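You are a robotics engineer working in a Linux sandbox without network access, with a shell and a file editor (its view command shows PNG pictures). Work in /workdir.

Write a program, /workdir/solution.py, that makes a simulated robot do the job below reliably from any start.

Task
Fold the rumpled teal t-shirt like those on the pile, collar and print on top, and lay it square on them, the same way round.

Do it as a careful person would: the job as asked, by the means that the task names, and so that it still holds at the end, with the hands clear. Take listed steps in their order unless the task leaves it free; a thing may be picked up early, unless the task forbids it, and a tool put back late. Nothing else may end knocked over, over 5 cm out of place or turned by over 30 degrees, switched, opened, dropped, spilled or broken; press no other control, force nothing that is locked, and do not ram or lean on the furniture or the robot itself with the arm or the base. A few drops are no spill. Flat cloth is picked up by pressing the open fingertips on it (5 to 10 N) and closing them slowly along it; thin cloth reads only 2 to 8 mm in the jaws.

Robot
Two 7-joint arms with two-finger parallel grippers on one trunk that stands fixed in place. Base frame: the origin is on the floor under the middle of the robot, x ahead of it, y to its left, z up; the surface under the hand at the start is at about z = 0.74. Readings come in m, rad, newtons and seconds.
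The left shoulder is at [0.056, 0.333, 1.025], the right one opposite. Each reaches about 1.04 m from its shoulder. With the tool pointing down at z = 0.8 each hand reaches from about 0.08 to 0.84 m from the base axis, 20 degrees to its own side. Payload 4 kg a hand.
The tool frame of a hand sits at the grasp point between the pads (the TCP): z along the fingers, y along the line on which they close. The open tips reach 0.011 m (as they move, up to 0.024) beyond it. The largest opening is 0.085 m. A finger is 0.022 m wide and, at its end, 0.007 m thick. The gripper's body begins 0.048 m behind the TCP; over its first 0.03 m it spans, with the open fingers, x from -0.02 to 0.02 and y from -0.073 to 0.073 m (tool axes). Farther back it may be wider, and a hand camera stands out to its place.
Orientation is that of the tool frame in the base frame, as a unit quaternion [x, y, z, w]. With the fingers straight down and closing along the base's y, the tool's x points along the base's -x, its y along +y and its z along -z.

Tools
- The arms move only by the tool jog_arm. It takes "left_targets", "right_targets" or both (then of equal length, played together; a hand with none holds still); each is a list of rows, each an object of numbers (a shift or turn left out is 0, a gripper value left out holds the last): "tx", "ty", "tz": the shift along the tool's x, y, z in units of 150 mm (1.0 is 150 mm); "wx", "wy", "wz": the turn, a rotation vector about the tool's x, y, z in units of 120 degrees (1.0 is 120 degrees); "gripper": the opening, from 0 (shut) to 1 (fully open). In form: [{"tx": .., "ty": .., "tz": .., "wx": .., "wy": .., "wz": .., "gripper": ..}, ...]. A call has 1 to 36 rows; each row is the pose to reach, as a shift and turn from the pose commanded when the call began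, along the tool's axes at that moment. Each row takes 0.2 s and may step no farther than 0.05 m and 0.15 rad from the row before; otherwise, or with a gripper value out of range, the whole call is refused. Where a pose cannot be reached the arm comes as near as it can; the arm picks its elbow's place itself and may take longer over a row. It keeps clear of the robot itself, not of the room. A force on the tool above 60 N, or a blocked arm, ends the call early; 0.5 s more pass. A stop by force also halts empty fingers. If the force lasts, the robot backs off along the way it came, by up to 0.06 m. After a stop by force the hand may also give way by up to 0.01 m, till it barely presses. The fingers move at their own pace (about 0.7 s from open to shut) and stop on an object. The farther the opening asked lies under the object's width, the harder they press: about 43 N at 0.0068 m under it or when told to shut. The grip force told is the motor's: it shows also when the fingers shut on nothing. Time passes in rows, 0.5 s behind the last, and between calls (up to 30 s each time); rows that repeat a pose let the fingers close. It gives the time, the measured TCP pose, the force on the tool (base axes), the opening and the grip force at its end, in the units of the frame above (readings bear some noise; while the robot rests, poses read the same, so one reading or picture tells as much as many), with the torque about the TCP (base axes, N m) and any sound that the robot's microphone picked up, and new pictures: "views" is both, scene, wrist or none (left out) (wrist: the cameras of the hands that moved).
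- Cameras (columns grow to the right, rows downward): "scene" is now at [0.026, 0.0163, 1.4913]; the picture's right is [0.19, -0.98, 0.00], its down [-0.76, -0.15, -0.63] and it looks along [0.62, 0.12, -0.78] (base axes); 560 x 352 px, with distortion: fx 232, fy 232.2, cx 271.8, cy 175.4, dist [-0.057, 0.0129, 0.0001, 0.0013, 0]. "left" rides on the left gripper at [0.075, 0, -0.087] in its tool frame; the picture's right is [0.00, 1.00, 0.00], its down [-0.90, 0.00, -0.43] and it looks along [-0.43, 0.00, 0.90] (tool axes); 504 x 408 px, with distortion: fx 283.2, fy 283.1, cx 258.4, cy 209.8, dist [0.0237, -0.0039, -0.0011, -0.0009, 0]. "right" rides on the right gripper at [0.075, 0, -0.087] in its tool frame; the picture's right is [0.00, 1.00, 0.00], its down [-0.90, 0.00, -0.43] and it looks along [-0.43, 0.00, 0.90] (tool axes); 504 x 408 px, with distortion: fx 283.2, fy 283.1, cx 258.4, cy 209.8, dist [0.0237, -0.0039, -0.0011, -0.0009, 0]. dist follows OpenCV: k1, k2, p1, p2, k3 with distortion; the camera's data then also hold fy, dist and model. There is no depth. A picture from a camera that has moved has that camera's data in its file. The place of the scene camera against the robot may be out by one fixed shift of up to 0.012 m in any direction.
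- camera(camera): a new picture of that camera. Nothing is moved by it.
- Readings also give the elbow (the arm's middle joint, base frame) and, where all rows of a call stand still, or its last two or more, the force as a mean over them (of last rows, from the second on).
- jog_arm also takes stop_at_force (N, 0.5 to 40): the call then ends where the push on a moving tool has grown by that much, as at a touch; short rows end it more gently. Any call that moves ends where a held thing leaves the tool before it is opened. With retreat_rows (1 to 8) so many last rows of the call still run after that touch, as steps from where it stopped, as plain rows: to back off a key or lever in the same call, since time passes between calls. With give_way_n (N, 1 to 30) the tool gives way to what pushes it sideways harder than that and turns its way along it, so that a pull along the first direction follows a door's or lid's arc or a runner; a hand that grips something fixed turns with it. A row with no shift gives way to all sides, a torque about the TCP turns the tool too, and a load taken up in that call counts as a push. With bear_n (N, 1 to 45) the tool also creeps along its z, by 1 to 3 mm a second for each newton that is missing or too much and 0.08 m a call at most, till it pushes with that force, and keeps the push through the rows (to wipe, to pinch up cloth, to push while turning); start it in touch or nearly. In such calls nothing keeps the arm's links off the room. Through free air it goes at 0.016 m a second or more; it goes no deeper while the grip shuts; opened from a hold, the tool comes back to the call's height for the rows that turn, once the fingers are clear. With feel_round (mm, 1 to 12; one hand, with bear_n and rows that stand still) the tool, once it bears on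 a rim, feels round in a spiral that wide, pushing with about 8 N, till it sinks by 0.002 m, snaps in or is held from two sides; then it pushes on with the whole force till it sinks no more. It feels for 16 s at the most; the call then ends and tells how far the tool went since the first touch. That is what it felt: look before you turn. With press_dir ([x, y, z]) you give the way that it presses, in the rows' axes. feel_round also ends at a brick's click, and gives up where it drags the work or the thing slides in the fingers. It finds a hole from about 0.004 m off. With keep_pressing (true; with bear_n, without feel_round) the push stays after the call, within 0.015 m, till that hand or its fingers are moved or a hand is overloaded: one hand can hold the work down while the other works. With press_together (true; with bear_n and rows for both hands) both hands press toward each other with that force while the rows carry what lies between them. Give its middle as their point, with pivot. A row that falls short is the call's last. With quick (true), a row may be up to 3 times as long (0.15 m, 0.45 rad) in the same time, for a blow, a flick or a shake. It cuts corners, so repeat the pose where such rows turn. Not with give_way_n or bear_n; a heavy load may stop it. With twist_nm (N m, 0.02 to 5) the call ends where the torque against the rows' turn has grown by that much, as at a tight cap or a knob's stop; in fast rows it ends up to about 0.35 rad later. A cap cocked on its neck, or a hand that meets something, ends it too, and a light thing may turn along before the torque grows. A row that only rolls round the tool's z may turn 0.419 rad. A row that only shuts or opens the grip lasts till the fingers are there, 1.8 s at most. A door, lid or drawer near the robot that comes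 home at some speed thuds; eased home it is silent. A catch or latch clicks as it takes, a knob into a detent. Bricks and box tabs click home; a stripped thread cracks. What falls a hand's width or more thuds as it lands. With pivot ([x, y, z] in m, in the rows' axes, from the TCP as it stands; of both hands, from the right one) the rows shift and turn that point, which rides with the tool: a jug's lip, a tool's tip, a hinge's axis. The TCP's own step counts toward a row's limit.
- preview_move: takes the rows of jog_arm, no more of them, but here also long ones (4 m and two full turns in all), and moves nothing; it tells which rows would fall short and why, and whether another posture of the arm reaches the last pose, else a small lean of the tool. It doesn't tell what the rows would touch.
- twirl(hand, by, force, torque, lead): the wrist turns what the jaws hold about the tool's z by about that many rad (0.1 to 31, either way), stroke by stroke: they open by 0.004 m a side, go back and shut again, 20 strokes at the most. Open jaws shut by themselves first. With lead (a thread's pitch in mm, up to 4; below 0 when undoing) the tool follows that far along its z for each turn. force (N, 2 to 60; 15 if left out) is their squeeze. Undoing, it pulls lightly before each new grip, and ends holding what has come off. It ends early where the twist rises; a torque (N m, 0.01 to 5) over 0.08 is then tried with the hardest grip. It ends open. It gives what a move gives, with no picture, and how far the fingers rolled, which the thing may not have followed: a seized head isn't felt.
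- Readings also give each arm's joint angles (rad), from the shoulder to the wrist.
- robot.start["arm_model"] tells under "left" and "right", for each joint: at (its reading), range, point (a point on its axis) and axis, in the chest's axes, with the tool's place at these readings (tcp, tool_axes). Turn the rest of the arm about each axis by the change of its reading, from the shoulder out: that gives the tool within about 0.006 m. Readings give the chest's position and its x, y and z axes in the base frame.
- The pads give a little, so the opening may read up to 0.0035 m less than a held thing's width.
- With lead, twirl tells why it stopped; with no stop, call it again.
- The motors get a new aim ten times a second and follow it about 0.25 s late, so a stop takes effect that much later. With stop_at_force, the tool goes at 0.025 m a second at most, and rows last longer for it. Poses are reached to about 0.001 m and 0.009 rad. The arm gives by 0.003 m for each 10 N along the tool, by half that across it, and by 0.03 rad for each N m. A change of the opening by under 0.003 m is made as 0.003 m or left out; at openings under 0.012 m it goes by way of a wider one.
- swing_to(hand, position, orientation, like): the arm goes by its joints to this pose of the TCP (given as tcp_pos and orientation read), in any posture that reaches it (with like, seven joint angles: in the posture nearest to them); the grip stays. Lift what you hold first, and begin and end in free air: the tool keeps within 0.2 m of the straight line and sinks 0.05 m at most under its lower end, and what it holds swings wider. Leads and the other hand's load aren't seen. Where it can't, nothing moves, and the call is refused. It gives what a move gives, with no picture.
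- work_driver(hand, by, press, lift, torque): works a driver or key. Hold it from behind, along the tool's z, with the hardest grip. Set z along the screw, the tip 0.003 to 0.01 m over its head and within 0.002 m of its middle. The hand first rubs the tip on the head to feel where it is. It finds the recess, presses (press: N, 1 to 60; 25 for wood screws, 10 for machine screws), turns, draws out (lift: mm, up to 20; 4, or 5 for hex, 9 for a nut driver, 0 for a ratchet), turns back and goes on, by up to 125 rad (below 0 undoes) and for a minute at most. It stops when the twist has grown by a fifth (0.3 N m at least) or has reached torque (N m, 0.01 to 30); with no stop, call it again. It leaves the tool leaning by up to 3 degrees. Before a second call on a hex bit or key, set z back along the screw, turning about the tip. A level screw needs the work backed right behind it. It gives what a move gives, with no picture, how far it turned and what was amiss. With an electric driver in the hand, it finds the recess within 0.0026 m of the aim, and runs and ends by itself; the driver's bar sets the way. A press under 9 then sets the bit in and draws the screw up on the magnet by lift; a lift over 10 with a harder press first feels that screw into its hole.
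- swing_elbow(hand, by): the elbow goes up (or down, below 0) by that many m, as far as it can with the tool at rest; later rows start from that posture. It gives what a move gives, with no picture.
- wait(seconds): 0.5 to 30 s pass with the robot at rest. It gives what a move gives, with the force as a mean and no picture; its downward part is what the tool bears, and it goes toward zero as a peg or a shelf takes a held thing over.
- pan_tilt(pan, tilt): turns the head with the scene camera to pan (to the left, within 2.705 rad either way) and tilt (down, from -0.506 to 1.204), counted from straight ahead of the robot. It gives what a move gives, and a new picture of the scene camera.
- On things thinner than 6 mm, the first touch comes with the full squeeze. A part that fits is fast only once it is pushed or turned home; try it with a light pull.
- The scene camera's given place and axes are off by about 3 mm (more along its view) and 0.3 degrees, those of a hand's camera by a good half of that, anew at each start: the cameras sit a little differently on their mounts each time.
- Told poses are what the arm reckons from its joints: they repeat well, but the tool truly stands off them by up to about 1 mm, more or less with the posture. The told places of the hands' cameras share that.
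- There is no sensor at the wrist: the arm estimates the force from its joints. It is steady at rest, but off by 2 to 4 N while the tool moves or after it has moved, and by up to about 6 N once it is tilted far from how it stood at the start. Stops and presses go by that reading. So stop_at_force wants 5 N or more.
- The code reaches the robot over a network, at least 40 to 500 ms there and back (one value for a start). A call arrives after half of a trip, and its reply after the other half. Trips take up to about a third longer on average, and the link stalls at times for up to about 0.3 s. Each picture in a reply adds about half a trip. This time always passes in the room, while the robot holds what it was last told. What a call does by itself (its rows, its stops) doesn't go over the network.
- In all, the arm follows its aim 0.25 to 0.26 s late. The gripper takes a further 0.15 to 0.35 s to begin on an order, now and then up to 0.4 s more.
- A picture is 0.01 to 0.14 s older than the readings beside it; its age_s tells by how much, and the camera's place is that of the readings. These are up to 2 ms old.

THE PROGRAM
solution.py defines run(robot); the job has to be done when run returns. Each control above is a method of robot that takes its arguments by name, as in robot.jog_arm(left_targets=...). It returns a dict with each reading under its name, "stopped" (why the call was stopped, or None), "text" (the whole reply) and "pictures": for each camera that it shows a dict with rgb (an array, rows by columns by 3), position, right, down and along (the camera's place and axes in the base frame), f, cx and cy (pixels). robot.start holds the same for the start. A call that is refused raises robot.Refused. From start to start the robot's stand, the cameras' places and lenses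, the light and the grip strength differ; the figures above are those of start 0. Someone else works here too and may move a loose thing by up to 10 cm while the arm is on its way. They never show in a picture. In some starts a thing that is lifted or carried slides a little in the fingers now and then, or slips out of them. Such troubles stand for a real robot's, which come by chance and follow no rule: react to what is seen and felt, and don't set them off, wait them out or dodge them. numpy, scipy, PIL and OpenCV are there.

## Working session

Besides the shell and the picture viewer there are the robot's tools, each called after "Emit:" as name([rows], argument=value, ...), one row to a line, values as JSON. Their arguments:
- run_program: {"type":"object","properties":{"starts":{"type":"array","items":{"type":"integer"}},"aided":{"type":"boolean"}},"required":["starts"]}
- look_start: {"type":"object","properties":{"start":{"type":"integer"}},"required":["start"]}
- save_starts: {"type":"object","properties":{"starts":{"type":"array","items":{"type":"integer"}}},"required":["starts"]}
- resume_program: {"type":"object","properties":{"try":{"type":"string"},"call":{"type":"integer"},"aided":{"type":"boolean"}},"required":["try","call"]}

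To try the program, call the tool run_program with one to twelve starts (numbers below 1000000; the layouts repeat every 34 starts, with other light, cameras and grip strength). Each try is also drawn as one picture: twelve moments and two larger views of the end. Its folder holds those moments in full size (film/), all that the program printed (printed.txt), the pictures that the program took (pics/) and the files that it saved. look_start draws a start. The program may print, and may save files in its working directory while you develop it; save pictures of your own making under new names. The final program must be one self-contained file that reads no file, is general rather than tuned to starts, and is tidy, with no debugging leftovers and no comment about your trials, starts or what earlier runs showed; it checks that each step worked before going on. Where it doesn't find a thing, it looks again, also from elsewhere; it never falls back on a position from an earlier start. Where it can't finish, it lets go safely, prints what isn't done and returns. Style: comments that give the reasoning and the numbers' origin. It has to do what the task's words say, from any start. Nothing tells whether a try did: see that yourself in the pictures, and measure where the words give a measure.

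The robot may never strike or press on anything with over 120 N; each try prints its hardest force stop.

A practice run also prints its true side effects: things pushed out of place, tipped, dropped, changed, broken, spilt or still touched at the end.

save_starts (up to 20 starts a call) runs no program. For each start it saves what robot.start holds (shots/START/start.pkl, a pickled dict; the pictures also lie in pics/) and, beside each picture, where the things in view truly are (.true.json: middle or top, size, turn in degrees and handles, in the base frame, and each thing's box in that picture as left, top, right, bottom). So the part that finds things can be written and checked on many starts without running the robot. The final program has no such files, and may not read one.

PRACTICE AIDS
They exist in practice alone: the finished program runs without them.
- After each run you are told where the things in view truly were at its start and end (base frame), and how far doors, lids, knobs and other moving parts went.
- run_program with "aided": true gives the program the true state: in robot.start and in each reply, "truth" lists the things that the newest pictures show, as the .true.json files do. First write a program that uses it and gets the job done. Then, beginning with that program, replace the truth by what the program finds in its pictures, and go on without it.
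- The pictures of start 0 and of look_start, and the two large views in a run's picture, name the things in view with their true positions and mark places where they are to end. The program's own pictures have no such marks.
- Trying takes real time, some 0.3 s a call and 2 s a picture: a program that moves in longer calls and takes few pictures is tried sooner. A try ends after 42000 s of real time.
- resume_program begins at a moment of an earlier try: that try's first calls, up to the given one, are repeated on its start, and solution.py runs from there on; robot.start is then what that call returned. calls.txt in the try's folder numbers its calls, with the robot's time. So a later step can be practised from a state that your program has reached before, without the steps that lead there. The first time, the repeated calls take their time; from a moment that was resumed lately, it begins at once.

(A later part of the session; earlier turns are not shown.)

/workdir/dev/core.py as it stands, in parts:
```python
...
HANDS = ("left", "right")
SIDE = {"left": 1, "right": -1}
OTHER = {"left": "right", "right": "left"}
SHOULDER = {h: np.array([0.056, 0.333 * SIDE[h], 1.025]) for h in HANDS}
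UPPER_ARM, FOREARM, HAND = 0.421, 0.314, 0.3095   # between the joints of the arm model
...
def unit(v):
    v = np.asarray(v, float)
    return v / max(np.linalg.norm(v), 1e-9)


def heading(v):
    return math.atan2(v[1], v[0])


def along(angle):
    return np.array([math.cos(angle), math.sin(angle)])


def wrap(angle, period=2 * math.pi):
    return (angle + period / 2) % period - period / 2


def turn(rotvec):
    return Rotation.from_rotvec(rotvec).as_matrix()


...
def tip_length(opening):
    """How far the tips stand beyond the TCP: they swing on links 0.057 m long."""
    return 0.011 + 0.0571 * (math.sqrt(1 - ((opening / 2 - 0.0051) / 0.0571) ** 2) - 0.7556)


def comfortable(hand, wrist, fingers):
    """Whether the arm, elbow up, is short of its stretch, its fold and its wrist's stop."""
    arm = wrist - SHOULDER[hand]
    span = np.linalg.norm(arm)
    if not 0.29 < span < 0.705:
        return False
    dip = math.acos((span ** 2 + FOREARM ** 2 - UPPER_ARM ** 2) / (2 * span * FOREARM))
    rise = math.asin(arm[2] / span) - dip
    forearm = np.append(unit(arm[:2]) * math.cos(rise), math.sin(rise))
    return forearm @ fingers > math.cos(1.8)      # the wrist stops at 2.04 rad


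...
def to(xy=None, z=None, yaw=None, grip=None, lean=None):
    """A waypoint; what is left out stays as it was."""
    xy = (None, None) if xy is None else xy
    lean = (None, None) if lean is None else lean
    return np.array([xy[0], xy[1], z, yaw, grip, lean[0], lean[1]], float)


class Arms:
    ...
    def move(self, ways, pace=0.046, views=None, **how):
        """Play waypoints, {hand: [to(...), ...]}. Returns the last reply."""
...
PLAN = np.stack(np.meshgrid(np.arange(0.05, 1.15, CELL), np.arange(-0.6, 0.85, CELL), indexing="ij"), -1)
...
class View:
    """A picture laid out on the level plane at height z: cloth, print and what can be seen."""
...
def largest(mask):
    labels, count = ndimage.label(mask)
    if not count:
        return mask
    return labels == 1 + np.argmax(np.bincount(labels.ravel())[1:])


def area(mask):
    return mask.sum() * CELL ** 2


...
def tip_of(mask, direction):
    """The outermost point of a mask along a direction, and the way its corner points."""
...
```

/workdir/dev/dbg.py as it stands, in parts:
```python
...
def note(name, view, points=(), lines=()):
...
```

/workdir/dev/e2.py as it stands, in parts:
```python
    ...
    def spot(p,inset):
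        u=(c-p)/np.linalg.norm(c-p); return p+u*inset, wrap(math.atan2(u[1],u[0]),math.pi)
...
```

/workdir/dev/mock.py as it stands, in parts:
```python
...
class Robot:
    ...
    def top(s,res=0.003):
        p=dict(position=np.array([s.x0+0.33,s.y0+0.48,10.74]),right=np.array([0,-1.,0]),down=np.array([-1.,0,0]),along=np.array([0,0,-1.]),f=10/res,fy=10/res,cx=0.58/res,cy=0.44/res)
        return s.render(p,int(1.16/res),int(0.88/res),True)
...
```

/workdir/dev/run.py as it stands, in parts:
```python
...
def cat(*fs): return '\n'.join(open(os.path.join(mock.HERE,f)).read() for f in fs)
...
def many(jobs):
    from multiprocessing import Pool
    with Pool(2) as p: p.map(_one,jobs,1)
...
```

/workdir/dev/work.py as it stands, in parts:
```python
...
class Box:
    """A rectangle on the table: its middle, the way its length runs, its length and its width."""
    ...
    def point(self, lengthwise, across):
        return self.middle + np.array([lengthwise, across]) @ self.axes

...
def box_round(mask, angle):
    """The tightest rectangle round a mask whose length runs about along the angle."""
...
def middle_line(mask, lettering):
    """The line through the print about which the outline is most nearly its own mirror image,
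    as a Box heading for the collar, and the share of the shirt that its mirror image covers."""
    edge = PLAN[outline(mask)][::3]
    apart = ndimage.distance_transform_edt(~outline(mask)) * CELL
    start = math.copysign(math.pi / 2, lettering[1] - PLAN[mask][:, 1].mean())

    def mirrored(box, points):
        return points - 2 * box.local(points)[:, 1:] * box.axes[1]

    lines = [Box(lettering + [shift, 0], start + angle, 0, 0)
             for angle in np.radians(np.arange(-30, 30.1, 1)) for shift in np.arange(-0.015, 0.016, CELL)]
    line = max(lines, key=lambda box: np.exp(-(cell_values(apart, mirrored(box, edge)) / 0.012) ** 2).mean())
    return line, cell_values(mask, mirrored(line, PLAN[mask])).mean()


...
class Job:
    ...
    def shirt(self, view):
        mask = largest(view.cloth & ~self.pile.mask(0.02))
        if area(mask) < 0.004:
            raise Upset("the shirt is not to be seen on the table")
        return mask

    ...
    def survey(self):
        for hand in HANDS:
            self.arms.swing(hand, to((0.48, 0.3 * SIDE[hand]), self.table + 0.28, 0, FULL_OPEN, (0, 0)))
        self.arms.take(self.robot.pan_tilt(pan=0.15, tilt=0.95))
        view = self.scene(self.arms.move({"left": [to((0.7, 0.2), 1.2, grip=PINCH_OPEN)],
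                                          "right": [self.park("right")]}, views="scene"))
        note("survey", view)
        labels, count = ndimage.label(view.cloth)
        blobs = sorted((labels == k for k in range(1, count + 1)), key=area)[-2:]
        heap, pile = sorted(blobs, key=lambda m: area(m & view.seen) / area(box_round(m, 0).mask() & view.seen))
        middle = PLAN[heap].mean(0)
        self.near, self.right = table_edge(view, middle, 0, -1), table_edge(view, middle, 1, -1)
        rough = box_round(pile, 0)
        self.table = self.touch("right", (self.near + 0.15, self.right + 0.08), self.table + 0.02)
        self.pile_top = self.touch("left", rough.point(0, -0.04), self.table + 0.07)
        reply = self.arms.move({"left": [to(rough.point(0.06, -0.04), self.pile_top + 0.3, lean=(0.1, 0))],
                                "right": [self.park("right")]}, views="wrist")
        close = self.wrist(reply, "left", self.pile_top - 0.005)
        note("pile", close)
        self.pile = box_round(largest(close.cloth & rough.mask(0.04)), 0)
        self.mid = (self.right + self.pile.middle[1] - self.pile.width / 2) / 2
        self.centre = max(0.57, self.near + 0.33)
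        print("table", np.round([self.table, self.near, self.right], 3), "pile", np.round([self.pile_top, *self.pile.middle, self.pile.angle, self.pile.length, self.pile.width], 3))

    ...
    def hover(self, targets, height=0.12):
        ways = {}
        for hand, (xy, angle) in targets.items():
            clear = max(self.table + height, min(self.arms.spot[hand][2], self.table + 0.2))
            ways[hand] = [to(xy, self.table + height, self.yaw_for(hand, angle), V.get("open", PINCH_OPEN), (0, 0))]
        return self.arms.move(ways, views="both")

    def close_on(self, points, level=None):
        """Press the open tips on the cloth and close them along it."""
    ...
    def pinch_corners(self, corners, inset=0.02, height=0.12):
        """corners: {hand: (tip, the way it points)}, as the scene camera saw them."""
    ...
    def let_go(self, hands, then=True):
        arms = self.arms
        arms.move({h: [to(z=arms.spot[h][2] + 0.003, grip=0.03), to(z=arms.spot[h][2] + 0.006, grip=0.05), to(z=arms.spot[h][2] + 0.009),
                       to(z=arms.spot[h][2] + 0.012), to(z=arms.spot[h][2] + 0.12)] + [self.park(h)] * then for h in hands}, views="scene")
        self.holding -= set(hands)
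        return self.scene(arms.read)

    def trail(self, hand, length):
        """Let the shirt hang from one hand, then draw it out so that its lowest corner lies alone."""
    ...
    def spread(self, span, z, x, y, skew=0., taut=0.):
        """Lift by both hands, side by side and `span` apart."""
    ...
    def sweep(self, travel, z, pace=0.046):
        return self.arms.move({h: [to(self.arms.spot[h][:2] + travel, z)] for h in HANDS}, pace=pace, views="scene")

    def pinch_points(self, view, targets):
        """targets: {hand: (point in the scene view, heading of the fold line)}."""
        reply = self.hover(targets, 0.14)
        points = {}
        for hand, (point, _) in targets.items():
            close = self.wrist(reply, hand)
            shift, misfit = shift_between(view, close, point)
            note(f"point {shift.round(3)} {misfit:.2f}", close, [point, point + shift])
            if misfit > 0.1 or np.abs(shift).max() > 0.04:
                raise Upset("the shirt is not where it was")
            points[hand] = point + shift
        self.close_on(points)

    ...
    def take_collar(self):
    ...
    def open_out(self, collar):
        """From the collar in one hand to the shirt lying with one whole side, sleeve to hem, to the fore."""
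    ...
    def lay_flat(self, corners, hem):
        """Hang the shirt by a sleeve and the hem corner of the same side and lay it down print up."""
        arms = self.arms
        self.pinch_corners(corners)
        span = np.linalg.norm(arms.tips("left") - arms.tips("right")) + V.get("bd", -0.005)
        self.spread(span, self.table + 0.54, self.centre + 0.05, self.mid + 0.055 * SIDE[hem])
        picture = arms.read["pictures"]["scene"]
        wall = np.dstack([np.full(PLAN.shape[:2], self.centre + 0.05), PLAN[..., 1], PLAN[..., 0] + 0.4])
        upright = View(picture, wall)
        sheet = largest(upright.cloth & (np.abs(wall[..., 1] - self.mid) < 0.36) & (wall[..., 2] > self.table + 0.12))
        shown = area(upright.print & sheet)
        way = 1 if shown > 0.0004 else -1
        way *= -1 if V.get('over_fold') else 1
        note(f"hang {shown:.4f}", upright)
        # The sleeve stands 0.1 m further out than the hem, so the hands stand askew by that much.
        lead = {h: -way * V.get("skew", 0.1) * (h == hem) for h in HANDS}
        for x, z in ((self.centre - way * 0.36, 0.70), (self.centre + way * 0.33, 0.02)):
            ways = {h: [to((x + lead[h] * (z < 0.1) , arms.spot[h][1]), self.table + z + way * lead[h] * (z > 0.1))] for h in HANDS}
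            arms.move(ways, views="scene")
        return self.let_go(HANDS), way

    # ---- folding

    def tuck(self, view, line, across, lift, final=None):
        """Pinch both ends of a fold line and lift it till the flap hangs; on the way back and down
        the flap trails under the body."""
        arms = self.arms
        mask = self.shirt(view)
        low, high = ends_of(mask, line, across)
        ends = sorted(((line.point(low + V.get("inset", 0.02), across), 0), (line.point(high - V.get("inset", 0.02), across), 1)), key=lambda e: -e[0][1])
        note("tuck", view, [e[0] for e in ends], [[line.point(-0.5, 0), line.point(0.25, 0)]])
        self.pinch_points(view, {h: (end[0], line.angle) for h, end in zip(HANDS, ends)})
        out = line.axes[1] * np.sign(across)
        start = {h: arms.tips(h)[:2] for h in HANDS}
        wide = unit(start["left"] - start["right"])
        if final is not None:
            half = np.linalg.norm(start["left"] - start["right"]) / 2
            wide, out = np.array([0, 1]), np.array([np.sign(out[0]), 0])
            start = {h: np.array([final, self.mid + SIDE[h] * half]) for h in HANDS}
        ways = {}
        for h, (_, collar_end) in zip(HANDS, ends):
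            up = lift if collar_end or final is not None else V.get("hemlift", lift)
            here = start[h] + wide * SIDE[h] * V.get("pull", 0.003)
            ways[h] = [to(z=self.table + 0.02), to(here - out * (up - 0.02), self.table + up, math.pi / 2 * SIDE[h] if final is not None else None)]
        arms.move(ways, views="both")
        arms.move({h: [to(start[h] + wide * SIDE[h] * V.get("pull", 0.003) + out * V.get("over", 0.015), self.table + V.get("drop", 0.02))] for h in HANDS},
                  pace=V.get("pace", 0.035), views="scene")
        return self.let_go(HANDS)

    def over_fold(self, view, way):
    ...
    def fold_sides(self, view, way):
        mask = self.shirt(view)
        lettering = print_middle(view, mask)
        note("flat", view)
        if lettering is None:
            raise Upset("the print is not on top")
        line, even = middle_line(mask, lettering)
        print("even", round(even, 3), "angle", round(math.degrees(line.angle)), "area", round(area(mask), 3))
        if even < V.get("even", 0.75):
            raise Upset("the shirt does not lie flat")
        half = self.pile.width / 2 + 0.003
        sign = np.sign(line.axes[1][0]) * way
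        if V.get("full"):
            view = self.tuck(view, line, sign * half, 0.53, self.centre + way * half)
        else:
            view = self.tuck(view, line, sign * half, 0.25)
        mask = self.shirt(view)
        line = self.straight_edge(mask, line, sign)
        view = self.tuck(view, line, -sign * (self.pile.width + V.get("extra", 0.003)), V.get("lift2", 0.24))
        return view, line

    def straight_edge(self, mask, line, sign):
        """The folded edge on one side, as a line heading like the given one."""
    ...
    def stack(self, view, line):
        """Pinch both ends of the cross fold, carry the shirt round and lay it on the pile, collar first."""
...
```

View /workdir/dev/t.png

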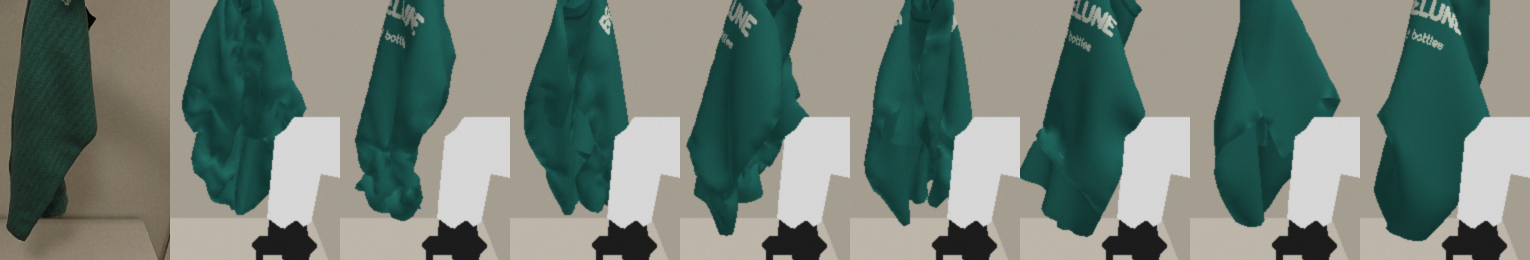

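```bash
cd /workdir/dev; python3 - <<'E'
s=open('core.py').read()
a=s.index('def comfortable'); b=s.index('def to(')
s=s[:a]+'''def comfortable(arm, fingers, radial):
    """Whether an arm from shoulder to wrist, elbow up, is short of its stretch, its fold and its
    wrist's stop (which lies at 2.04 rad)."""
    span = np.linalg.norm(arm)
    if not 0.28 < span < 0.71:
        return False
    dip = math.acos((span ** 2 + FOREARM ** 2 - UPPER_ARM ** 2) / (2 * span * FOREARM))
    rise = math.atan2(arm[2], arm[:2] @ radial) - dip
    return np.append(radial * math.cos(rise), math.sin(rise)) @ fingers > math.cos(1.85)


def tool_pose(hand, spot):
    """The TCP pose for a spot: (fingertips x, y, z, heading of the hand camera, opening,
    lean toward x, lean toward y). The hand leans further where the arm needs it."""
    tips, length = spot[:3], tip_length(spot[4])
    axes = turn([spot[6], -spot[5], 0]) @ turn([0, 0, spot[3]]) @ np.diag([1., -1., -1.])
    out = tips - SHOULDER[hand]
    radial = unit(out[:2])
    hinge = np.array([radial[1], -radial[0], 0])
    most = math.atan2(out[:2] @ radial, -out[2]) - math.atan2(axes[:2, 2] @ radial, -axes[2, 2])
    if np.linalg.norm(out - axes[:, 2] * (HAND + length)) <= 0.28:
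        most = -0.6

    def fits(angle):
        fingers = turn(hinge * angle) @ axes[:, 2]
        return comfortable(out - fingers * (HAND + length), fingers, radial)

    if not fits(0):
        low, high = 0., most
        for angle in np.linspace(0, most, 16)[1:]:
            if fits(angle):
                high = angle
                break
            low = angle
        for _ in range(5):
            middle = (low + high) / 2
            low, high = (low, middle) if fits(middle) else (middle, high)
        axes = turn(hinge * high) @ axes
    return tips - axes[:, 2] * length, axes


'''+s[b:]
open('core.py','w').write(s)
s=open('work.py').read()
s=s.replace('''    start = math.copysign(math.pi / 2, lettering[1] - PLAN[mask][:, 1].mean())
''','''    start = round(heading(lettering - PLAN[mask].mean(0)) / (math.pi / 2)) * math.pi / 2
''').replace("Box(lettering + [shift, 0], start","Box(lettering + along(start + math.pi / 2) * shift, start")
s=s.replace('''        heap, pile = sorted(blobs, key=lambda m: area(m & view.seen) / area(box_round(m, 0).mask() & view.seen))
''','''        heap, pile = sorted(blobs, key=lambda m: area(m & view.print))
''')
a=s.index("        picture = arms.read[\"pictures\"][\"scene\"]"); b=s.index("    # ---- folding")
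s=s[:a]+'''        way = self.facing(self.centre + 0.05)
        way *= -1 if V.get('over_fold') else 1
        # The sleeve stands 0.1 m further out than the hem, so the hands stand askew by that much.
        low = {h: V.get("skew", 0.1) * (h == hem) for h in HANDS}
        y = {h: arms.spot[h][1] for h in HANDS}
        if way < 0:
            arms.move({h: [to((self.centre + 0.34, y[h]), self.table + 0.68 - low[h])] for h in HANDS}, views="scene")
        else:
            arms.move({h: [to((self.centre - 0.08, y[h]), self.table + 0.68 - low[h]), to((self.centre - 0.22, y[h]), self.table + 0.55 - low[h])] for h in HANDS}, views="scene")
        arms.move({h: [to((self.centre + way * (0.32 - low[h]), y[h]), self.table + 0.02)] for h in HANDS}, views="scene")
        return self.let_go(HANDS), way

    def facing(self, x):
        """1 if the print of the shirt that hangs at x faces the robot, else -1."""
        wall = np.dstack([np.full(PLAN.shape[:2], x), PLAN[..., 1], PLAN[..., 0] + 0.4])
        upright = View(self.arms.read["pictures"]["scene"], wall)
        sheet = largest(upright.cloth & (np.abs(wall[..., 1] - self.mid) < 0.33) & (wall[..., 2] > self.table + 0.08))
        shown = area(upright.print & sheet)
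        note(f"hang {shown:.4f}", upright)
        return 1 if shown > 0.0004 else -1

    def by_the_hem(self, collar):
        arms, hem = self.arms, OTHER[collar]
        self.pinch_corners({hem: self.trail(collar, 0.6)})
        skew = -0.26 * SIDE[hem]
        end = np.array([self.near + 0.08, self.mid - 0.04 * SIDE[hem]])
        start = end + along(skew) * 0.48
        self.spread(V.get("na", 0.46), self.table + 0.48, *start, skew=skew, taut=0.2)
        self.sweep(end - start, self.table + 0.06)
        view = self.let_go([collar])
        corner = tip_of(self.shirt(view), along(skew + 0.45 * SIDE[hem]))
        note("open", view, [corner[0]])
        self.pinch_corners({collar: corner})
        self.spread(0.34, self.table + 0.63, 0.62, self.mid, taut=0.15)
        way = self.facing(0.62)
        y = {h: arms.spot[h][1] for h in HANDS}
        first, last = (self.near + 0.68, self.near + 0.05) if way < 0 else (self.near + 0.03, self.near + 0.63)
        arms.move({h: [to((first, y[h]), self.table + 0.6)] for h in HANDS}, views="scene")
        arms.move({h: [to((last, y[h]), self.table + 0.02)] for h in HANDS}, views="scene")
        return self.let_go(HANDS), -1

'''+s[b:]
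a=s.index("        ends = sorted(((line.point(low"); b=s.index("        ways = {}\n        for h, (_, collar_end)")
s=s[:a]+'''        ends = [(line.point(low + V.get("inset", 0.02), across), 0), (line.point(high - V.get("inset", 0.02), across), 1)]
        lengthwise = abs(line.axes[0][0]) > 0.7
        ends.sort(key=lambda e: -e[0][0] * np.sign(ends_y) if lengthwise else -e[0][1])
        note("tuck", view, [e[0] for e in ends], [[line.point(-0.5, 0), line.point(0.25, 0)]])
        self.pinch_points(view, {h: (end[0], line.angle) for h, end in zip(HANDS, ends)})
        out = line.axes[1] * np.sign(across)
        start = {h: arms.tips(h)[:2] for h in HANDS}
        wide = unit(start["left"] - start["right"])
        swing = 0
        if final is not None:
            half = np.linalg.norm(start["left"] - start["right"]) / 2
            swing = wrap(math.pi / 2 - heading(wide))
            wide, out = np.array([0, 1]), along(heading(out) + swing)
            start = {h: np.array([final, self.mid + SIDE[h] * half]) for h in HANDS}
        self.swung = swing
'''.replace("ends_y","line.axes[1][1] * across")+s[b:]
s=s.replace("math.pi / 2 * SIDE[h] if final is not None else None)]","arms.spot[h][3] + swing)]")
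a=s.index("        sign = np.sign(line.axes[1][0]) * way\n        if V.get(\"full\")"); b=s.index("        view = self.tuck(view, line, -sign")
s=s[:a]+'''        sign = np.sign(line.axes[1][0]) * way
        if abs(line.axes[0][0]) > 0.7:
            sign = -np.sign(line.axes[1][1] * line.middle[1])
            V["full"] = 1
        if V.get("full"):
            view = self.tuck(view, line, sign * half, 0.52, self.centre + way * half)
        else:
            view = self.tuck(view, line, sign * half, 0.25)
        mask = self.shirt(view)
        line = self.straight_edge(mask, Box(PLAN[mask].mean(0), line.angle + self.swung, 0, 0), sign)
'''+s[b:]
s=s.replace('''        self.hover(targets, 0.14)''','''        self.hover(targets, 0.14)''')
open('work.py','w').write(s)
E
cat > x1.py <<'E'
def run(robot):
    job=Job(robot); job.survey(); arms=job.arms
    if hasattr(robot,'c'):
        c=robot.c; n=c.x[c.near(0,0.085,1),:2].astype(float); ctr=c.x[:,:2].mean(0)
        h='left' if n[1]>job.mid else 'right'
        job.hover({h:(n,heading(n-ctr))}); job.close_on({h:n})
    else:
        h=job.take_collar()
    if V.get('hem'): view,way=job.by_the_hem(h)
    else:
        corners,hem=job.open_out(h)
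        view,way=job.lay_flat(corners,hem)
    if V.get('over_fold'): return job.over_fold(view,way)
    view,line=job.fold_sides(view,way)
    job.stack(view,line)
E
cat > j.py <<'E'
from run import *
import glob
J=((1,0,{'hem':1}),(3,1,{'hem':1}),(4,2,{'over_fold':1}),(0,3,{'sink':0.0075,'full':1}))
many([((cat('core.py','dbg.py','work.py','x1.py'),s,h),dict(V=V,bend=0.02)) for s,h,V in J])
P=[]
for s,h,V in J:
    print(open(f'/tmp/m/{s}_{h}/printed.txt').read()); f=[a for a in sorted(glob.glob(f'/tmp/m/{s}_{h}/n*.png')) if a.split('_')[-1][:-4] in('open','over','tuck','strip','end')]; P+=(f+['']*5)[:5]+[f'/tmp/m/{s}_{h}/top.png']
sheet(P,'/workdir/dev/t.png',6,0.55)
E
time python3 j.py | cut -c1-160 | awk '!s[substr($0,15,22)]++'
```

```text
table [ 0.74   0.248 -0.368] pile [0.779 0.451 0.466 0.    0.377 0.288]
span 0.53
even 0.859 angle -3 area 0.235
edge bow [-0.024, -0.014, 0.004, 0.012, 0.01, 0.005, 0.006, 0.006, 0.007, 0.007, 0.002, 0.0, -0.004, -0.009, -0.016, -0.001, 0.007, 0.02, 0.021, -0.039]
strip 0.622 0.374 0.333
Traceback (most recent call last):
  File "/workdir/dev/run.py", line 10, in play
    try: g['run'](r)
         ~~~~~~~~^^^
  File "sol", line 813, in run
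  File "sol", line 772, in stack
sol.Upset: strip too wide
END clock 118 active 72 real 128
table [ 0.74   0.248 -0.318] pile [0.779 0.45  0.514 0.    0.375 0.293]
even 0.984 angle 180 area 0.268
edge bow [-0.015, -0.003, 0.005, 0.012, 0.014, 0.013, 0.013, 0.008, -0.0, -0.011, -0.014, -0.012, -0.014, -0.015, -0.013, -0.006, -0.001, 0.006, 0.013, 0.02]
strip 0.623 0.362 0.335
END clock 145 active 83 real 158
table [ 0.74   0.2   -0.368] pile [0.779 0.4   0.465 0.    0.38  0.29 ]
even 0.9407694502568005
  File "sol", line 811, in run
  File "sol", line 715, in over_fold
  File "sol", line 535, in pinch_corners
  File "sol", line 279, in tip_of
sol.Upset: no cloth where a corner should be
END clock 86 active 41 real 74
table [ 0.74   0.3   -0.273] pile [ 0.74   0.575  0.121 -0.566  0.361  0.327]
  !!MOCK 47.7 arms close together (np.float64(0.0008122329463549766), 2, 1)
  !!MOCK 50.4 force right 189
  File "sol", line 809, in run
  File "sol", line 610, in open_out
  File "sol", line 540, in pinch_corners
  File "sol", line 527, in close_on
sol.Upset: the right fingers closed on nothing
END clock 53 active 23 real 46
real	3m29.498s
user	6m52.955s
sys	0m0.730s
```

View /workdir/dev/t.png

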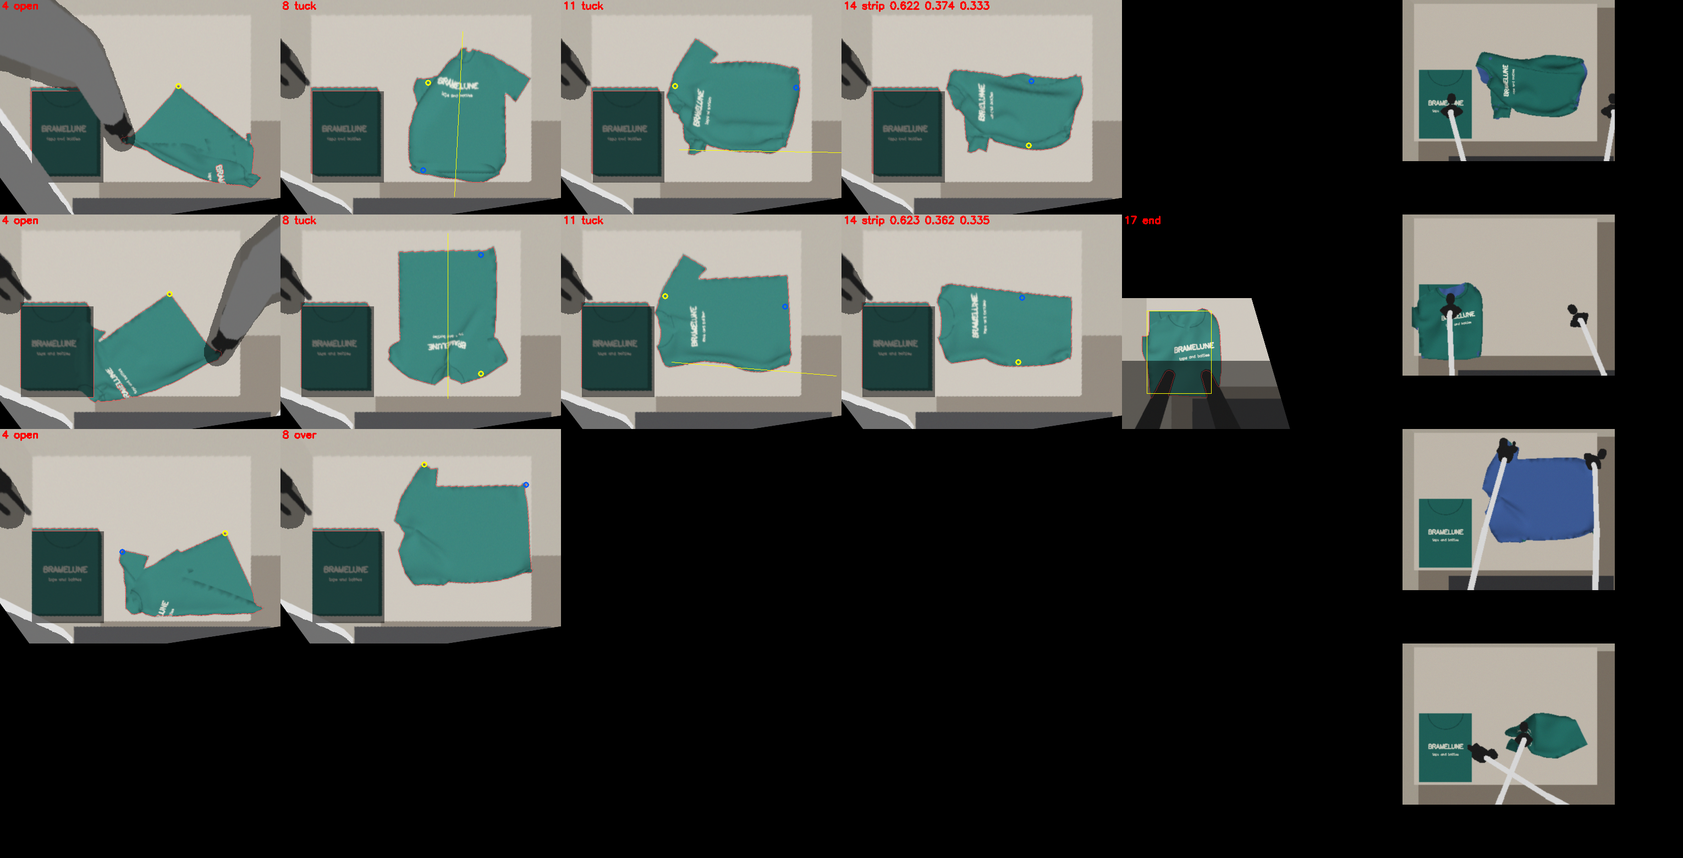

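```bash
cd /workdir/dev && ls -la && wc -l core.py dbg.py work.py x1.py && cat core.py
```

```text
total 10160
drwxr-xr-x 2 agent agent    4096 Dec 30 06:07 .
drwxr-xr-x 7 agent agent    4096 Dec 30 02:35 ..
-rw-r--r-- 1 agent agent    1217 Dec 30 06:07 cal.py
-rw-r--r-- 1 agent agent    1751 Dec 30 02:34 cam.py
-rw-r--r-- 1 agent agent   12576 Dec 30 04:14 cloth.py
-rw-r--r-- 1 agent agent   11838 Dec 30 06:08 core.py
-rw-r--r-- 1 agent agent    1557 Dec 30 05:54 dbg.py
-rw-r--r-- 1 agent agent     936 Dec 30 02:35 e1.py
-rw-r--r-- 1 agent agent    2287 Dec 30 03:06 e2.py
-rw-r--r-- 1 agent agent    4357 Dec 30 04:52 e3.py
-rw-r--r-- 1 agent agent  198900 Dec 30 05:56 heaps.pkl
-rw-r--r-- 1 agent agent     495 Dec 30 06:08 j.py
-rw-r--r-- 1 agent agent    8978 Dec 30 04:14 jit.py
-rw-r--r-- 1 agent agent    1343 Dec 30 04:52 kin.py
-rw-r--r-- 1 agent agent    4323 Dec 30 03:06 lib0.py
-rw-r--r-- 1 agent agent 2918470 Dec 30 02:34 m0.png
-rw-r--r-- 1 agent agent 3108559 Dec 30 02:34 m1.png
-rw-r--r-- 1 agent agent 3061268 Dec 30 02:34 m2.png
-rw-r--r-- 1 agent agent     903 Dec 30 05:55 mkheap.py
-rw-r--r-- 1 agent agent   16753 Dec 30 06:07 mock.py
-rw-r--r-- 1 agent agent     742 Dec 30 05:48 p1.py
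-rw-r--r-- 1 agent agent     895 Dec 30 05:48 p2.py
-rw-r--r-- 1 agent agent    1026 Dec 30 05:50 p3.py
-rw-r--r-- 1 agent agent     786 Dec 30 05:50 p4.py
-rw-r--r-- 1 agent agent     534 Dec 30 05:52 p5.py
-rw-r--r-- 1 agent agent    1198 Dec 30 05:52 p6.py
-rw-r--r-- 1 agent agent    1411 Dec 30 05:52 run.py
-rw-r--r-- 1 agent agent  926345 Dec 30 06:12 t.png
-rw-r--r-- 1 agent agent   26023 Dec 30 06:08 work.py
-rw-r--r-- 1 agent agent     581 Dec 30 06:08 x1.py
  283 core.py
   28 dbg.py
  484 work.py
   15 x1.py
  810 total
import math

import cv2
import numpy as np
from scipy import ndimage
from scipy.spatial.transform import Rotation

HANDS = ("left", "right")
SIDE = {"left": 1, "right": -1}
OTHER = {"left": "right", "right": "left"}
SHOULDER = {h: np.array([0.056, 0.333 * SIDE[h], 1.025]) for h in HANDS}
UPPER_ARM, FOREARM, HAND = 0.421, 0.314, 0.3095   # between the joints of the arm model
SHUT_TIP = 0.0247                                 # shut fingertips beyond the TCP
FULL_OPEN = 0.085
PINCH_OPEN = 0.045


class Upset(Exception):
    """A step did not go as planned; the work is taken up again from a new look."""


def unit(v):
    v = np.asarray(v, float)
    return v / max(np.linalg.norm(v), 1e-9)


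def heading(v):
    return math.atan2(v[1], v[0])


def along(angle):
    return np.array([math.cos(angle), math.sin(angle)])


def wrap(angle, period=2 * math.pi):
    return (angle + period / 2) % period - period / 2


def turn(rotvec):
    return Rotation.from_rotvec(rotvec).as_matrix()


# ---------------------------------------------------------------- moving

def tip_length(opening):
    """How far the tips stand beyond the TCP: they swing on links 0.057 m long."""
    return 0.011 + 0.0571 * (math.sqrt(1 - ((opening / 2 - 0.0051) / 0.0571) ** 2) - 0.7556)


def comfortable(arm, fingers, radial):
    """Whether an arm from shoulder to wrist, elbow up, is short of its stretch, its fold and its
    wrist's stop (which lies at 2.04 rad)."""
    span = np.linalg.norm(arm)
    if not 0.28 < span < 0.71:
        return False
    dip = math.acos((span ** 2 + FOREARM ** 2 - UPPER_ARM ** 2) / (2 * span * FOREARM))
    rise = math.atan2(arm[2], arm[:2] @ radial) - dip
    return np.append(radial * math.cos(rise), math.sin(rise)) @ fingers > math.cos(1.85)


def tool_pose(hand, spot):
    """The TCP pose for a spot: (fingertips x, y, z, heading of the hand camera, opening,
    lean toward x, lean toward y). The hand leans further where the arm needs it."""
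    tips, length = spot[:3], tip_length(spot[4])
    axes = turn([spot[6], -spot[5], 0]) @ turn([0, 0, spot[3]]) @ np.diag([1., -1., -1.])
    out = tips - SHOULDER[hand]
    radial = unit(out[:2])
    hinge = np.array([radial[1], -radial[0], 0])
    most = math.atan2(out[:2] @ radial, -out[2]) - math.atan2(axes[:2, 2] @ radial, -axes[2, 2])
    if np.linalg.norm(out - axes[:, 2] * (HAND + length)) <= 0.28:
        most = -0.6

    def fits(angle):
        fingers = turn(hinge * angle) @ axes[:, 2]
        return comfortable(out - fingers * (HAND + length), fingers, radial)

    if not fits(0):
        low, high = 0., most
        for angle in np.linspace(0, most, 16)[1:]:
            if fits(angle):
                high = angle
                break
            low = angle
        for _ in range(5):
            middle = (low + high) / 2
            low, high = (low, middle) if fits(middle) else (middle, high)
        axes = turn(hinge * high) @ axes
    return tips - axes[:, 2] * length, axes


def to(xy=None, z=None, yaw=None, grip=None, lean=None):
    """A waypoint; what is left out stays as it was."""
    xy = (None, None) if xy is None else xy
    lean = (None, None) if lean is None else lean
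    return np.array([xy[0], xy[1], z, yaw, grip, lean[0], lean[1]], float)


class Arms:
    """Turns waypoints of the fingertips into the rows of jog_arm."""

    def __init__(self, robot):
        self.robot = robot
        self.read = dict(robot.start)
        self.aim = {h: self.measured(h) for h in HANDS}
        self.spot = {}

    def measured(self, hand):
        return (np.array(self.read[hand + "_tcp_pos"], float),
                Rotation.from_quat(self.read[hand + "_orientation"]).as_matrix())

    def tips(self, hand):
        tcp, axes = self.measured(hand)
        return tcp + axes[:, 2] * tip_length(self.opening(hand))

    def opening(self, hand):
        return min(FULL_OPEN, max(0., self.read[hand + "_opening"]))

    def take(self, reply):
        self.read.update(reply)
        trace(self, reply)
        return reply

    def swing(self, hand, spot):
        """Go by the joints into the elbow-up posture whose wrist has room to roll both ways."""
        tcp, axes = tool_pose(hand, spot)
        self.take(self.robot.swing_to(hand=hand, position=tcp.tolist(),
                                      orientation=Rotation.from_matrix(axes).as_quat().tolist(),
                                      like=[0, 0.3, 0, 1.6, 0, 1.25, 0]))
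        self.aim[hand], self.spot[hand] = (tcp, axes), spot

    def route(self, ways, pace):
        """The spots of the rows, for hands that pass their waypoints together."""
        rows, here = [], {h: self.spot[h] for h in ways}
        for leg in zip(*ways.values()):
            goal = {h: np.where(np.isnan(w), here[h], w) for h, w in zip(ways, leg)}
            far = max(max(np.linalg.norm((goal[h] - here[h])[:3]), 0.4 * np.abs(goal[h] - here[h])[3:].max())
                      for h in ways)
            shares = np.linspace(0, 1, 2 + int(far / 0.02))
            spots = lambda share: {h: here[h] + (goal[h] - here[h]) * share for h in ways}
            poses = [{h: tool_pose(h, s) for h, s in spots(share).items()} for share in shares]
            cost = np.cumsum([0] + [max(max(gap(a[h], b[h], pace) for h in ways), 1e-6)
                                    for a, b in zip(poses, poses[1:])])
            count = math.ceil(cost[-1])
            rows += [spots(np.interp(cost[-1] * k / count, cost, shares)) for k in range(1, count + 1)]
            here = goal
        return rows

    def move(self, ways, pace=0.046, views=None, **how):
        """Play waypoints, {hand: [to(...), ...]}. Returns the last reply."""
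        rows, last = [], dict(self.aim)
        for spots in self.route(ways, pace):
            poses = {h: tool_pose(h, s) for h, s in spots.items()}
            parts = math.ceil(max(gap(last[h], poses[h], 0.049, 0.148) for h in ways) + 1e-9)
            rows += [{h: (blend(last[h], poses[h], k / parts), spots[h]) for h in ways}
                     for k in range(1, parts + 1)]
            last = poses
        return self.play(rows, views, **how)

    def squeeze(self, hands):
        """Press with 7 N, the middle of what picks up cloth, and shut the fingers slowly meanwhile."""
        shares = V.get("shares", (1, 0.8, 0.6, 0.4, 0.2, 0))
        rows = []
        for k, share in enumerate(shares):
            spots = {h: self.spot[h] * [1, 1, 1, 1, share, 1, 1] - [0, 0, V.get("sink", 0) * min(1, (k + 1) / 2), 0, 0, 0, 0] for h in hands}
            rows.append({h: (tool_pose(h, s), s) for h, s in spots.items()})
        return self.play(rows, "wrist", **({} if V.get("sink") else {"bear_n": V.get("bear", 7)}))

    def play(self, rows, views, **how):
        ways = rows[0]
        for first in range(0, len(rows), 36):
            part = rows[first:first + 36]
            call = {h + "_targets": [as_row(self.aim[h], row[h][0], row[h][1][4]) for row in part] for h in ways}
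            if views and first + 36 >= len(rows):
                call["views"] = views
            reply = self.take(self.robot.jog_arm(**call, **how))
            for h in ways:
                self.aim[h], self.spot[h] = part[-1][h][0], part[-1][h][1].copy()
                if reply["stopped"] or "bear_n" in how or gap(self.aim[h], self.measured(h), 0.015, 0.08) > 1:
                    self.aim[h] = self.measured(h)
                    self.spot[h][:3] = self.tips(h)
            if reply["stopped"]:
                if "stop_at_force" in how and "as much as" in reply["stopped"]:
                    break
                raise Upset(reply["stopped"])
        return reply


def gap(a, b, step, angle=0.138):
    """How many rows lie between two poses."""
    return max(np.linalg.norm(b[0] - a[0]) / step, Rotation.from_matrix(a[1].T @ b[1]).magnitude() / angle)


def blend(a, b, share):
    return a[0] + (b[0] - a[0]) * share, a[1] @ turn(Rotation.from_matrix(a[1].T @ b[1]).as_rotvec() * share)


def as_row(origin, pose, opening):
    shift = origin[1].T @ (pose[0] - origin[0]) / 0.15
    twist = Rotation.from_matrix(origin[1].T @ pose[1]).as_rotvec() / math.radians(120)
    values = [*shift, *twist, np.clip(opening / FULL_OPEN, 0, 1)]
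    return dict(zip(("tx", "ty", "tz", "wx", "wy", "wz", "gripper"), map(float, values)))


# ---------------------------------------------------------------- seeing

CELL = 0.0025                                     # of the plan view; a scene pixel covers about 0.003 m
PLAN = np.stack(np.meshgrid(np.arange(0.05, 1.15, CELL), np.arange(-0.6, 0.85, CELL), indexing="ij"), -1)


def pixels(picture, points):
    """Where points of the base frame fall in a picture; far outside if out of its view."""
    ray = (points - np.asarray(picture["position"])) @ np.array(
        [picture["right"], picture["down"], picture["along"]]).T
    depth = np.maximum(ray[..., 2], 1e-3)
    x, y = ray[..., 0] / depth, ray[..., 1] / depth
    k1, k2, p1, p2, k3 = picture["dist"]
    r2 = np.minimum(x * x + y * y, 3)
    radial = 1 + r2 * (k1 + r2 * (k2 + r2 * k3))
    u = picture["f"] * (x * radial + 2 * p1 * x * y + p2 * (r2 + 2 * x * x)) + picture["cx"]
    v = picture["fy"] * (y * radial + p1 * (r2 + 2 * y * y) + 2 * p2 * x * y) + picture["cy"]
    return np.clip(np.stack([u, v], -1), -3000, 3000).astype(np.float32)


def disc(radius):
    return cv2.getStructuringElement(cv2.MORPH_ELLIPSE, (2 * round(radius) + 1,) * 2)


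def morph(mask, kind, metres):
    return cv2.morphologyEx(mask.astype(np.uint8), kind, disc(metres / CELL)) > 0


def teal_pixels(rgb):
    """Against the pale table and walls the cloth has about half as much red as green, and under
    0.6 of their brightness; shadows and the black fingers keep the table's hue."""
    rgb = cv2.GaussianBlur(rgb.astype(np.float32), (0, 0), 0.7)
    bright = rgb.sum(2)
    rgb = rgb / np.median(rgb[bright > 0.7 * np.percentile(bright, 97)], 0)
    soft = cv2.GaussianBlur(rgb, (0, 0), 1.0)
    core = soft[..., 0] + 0.015 < 0.4 * (soft[..., 1] + soft[..., 2])
    core = cv2.morphologyEx(core.astype(np.uint8), cv2.MORPH_OPEN, disc(1))
    return (cv2.dilate(core, disc(2)) > 0) & (rgb[..., 0] < 0.52)


class View:
    """A picture laid out on the level plane at height z: cloth, print and what can be seen."""

    def __init__(self, picture, z, hidden=None):
        self.picture = picture
        self.where = pixels(picture, z if np.ndim(z) else np.dstack([PLAN, np.full(PLAN.shape[:2], z)]))
        teal = self.lay_out(teal_pixels(picture["rgb"]))
        self.seen = self.lay_out(np.ones(picture["rgb"].shape[:2]) if hidden is None else ~hidden)
        # The print's strokes are under 0.015 m wide, so closing the cloth over them finds them.
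        self.cloth = ndimage.binary_fill_holes(morph(teal, cv2.MORPH_CLOSE, 0.0075))
        self.print = morph(self.cloth, cv2.MORPH_ERODE, 0.005) & ~teal

    def lay_out(self, mask):
        return cv2.remap(mask.astype(np.float32), self.where, None, cv2.INTER_LINEAR) > 0.5


def largest(mask):
    labels, count = ndimage.label(mask)
    if not count:
        return mask
    return labels == 1 + np.argmax(np.bincount(labels.ravel())[1:])


def area(mask):
    return mask.sum() * CELL ** 2


def within(point, radius):
    return np.linalg.norm(PLAN - point, axis=-1) < radius


def tip_of(mask, direction):
    """The outermost point of a mask along a direction, and the way its corner points."""
    points = PLAN[morph(mask, cv2.MORPH_OPEN, CELL)]
    if len(points) < 20:
        raise Upset("no cloth where a corner should be")
    reach = points @ unit(direction)
    outer = points[reach > reach.max() - 0.004]
    tip = outer[np.argmin(np.linalg.norm(outer - outer.mean(0), axis=1))]
    return tip, unit(tip - points[np.linalg.norm(points - tip, axis=1) < 0.05].mean(0))
```

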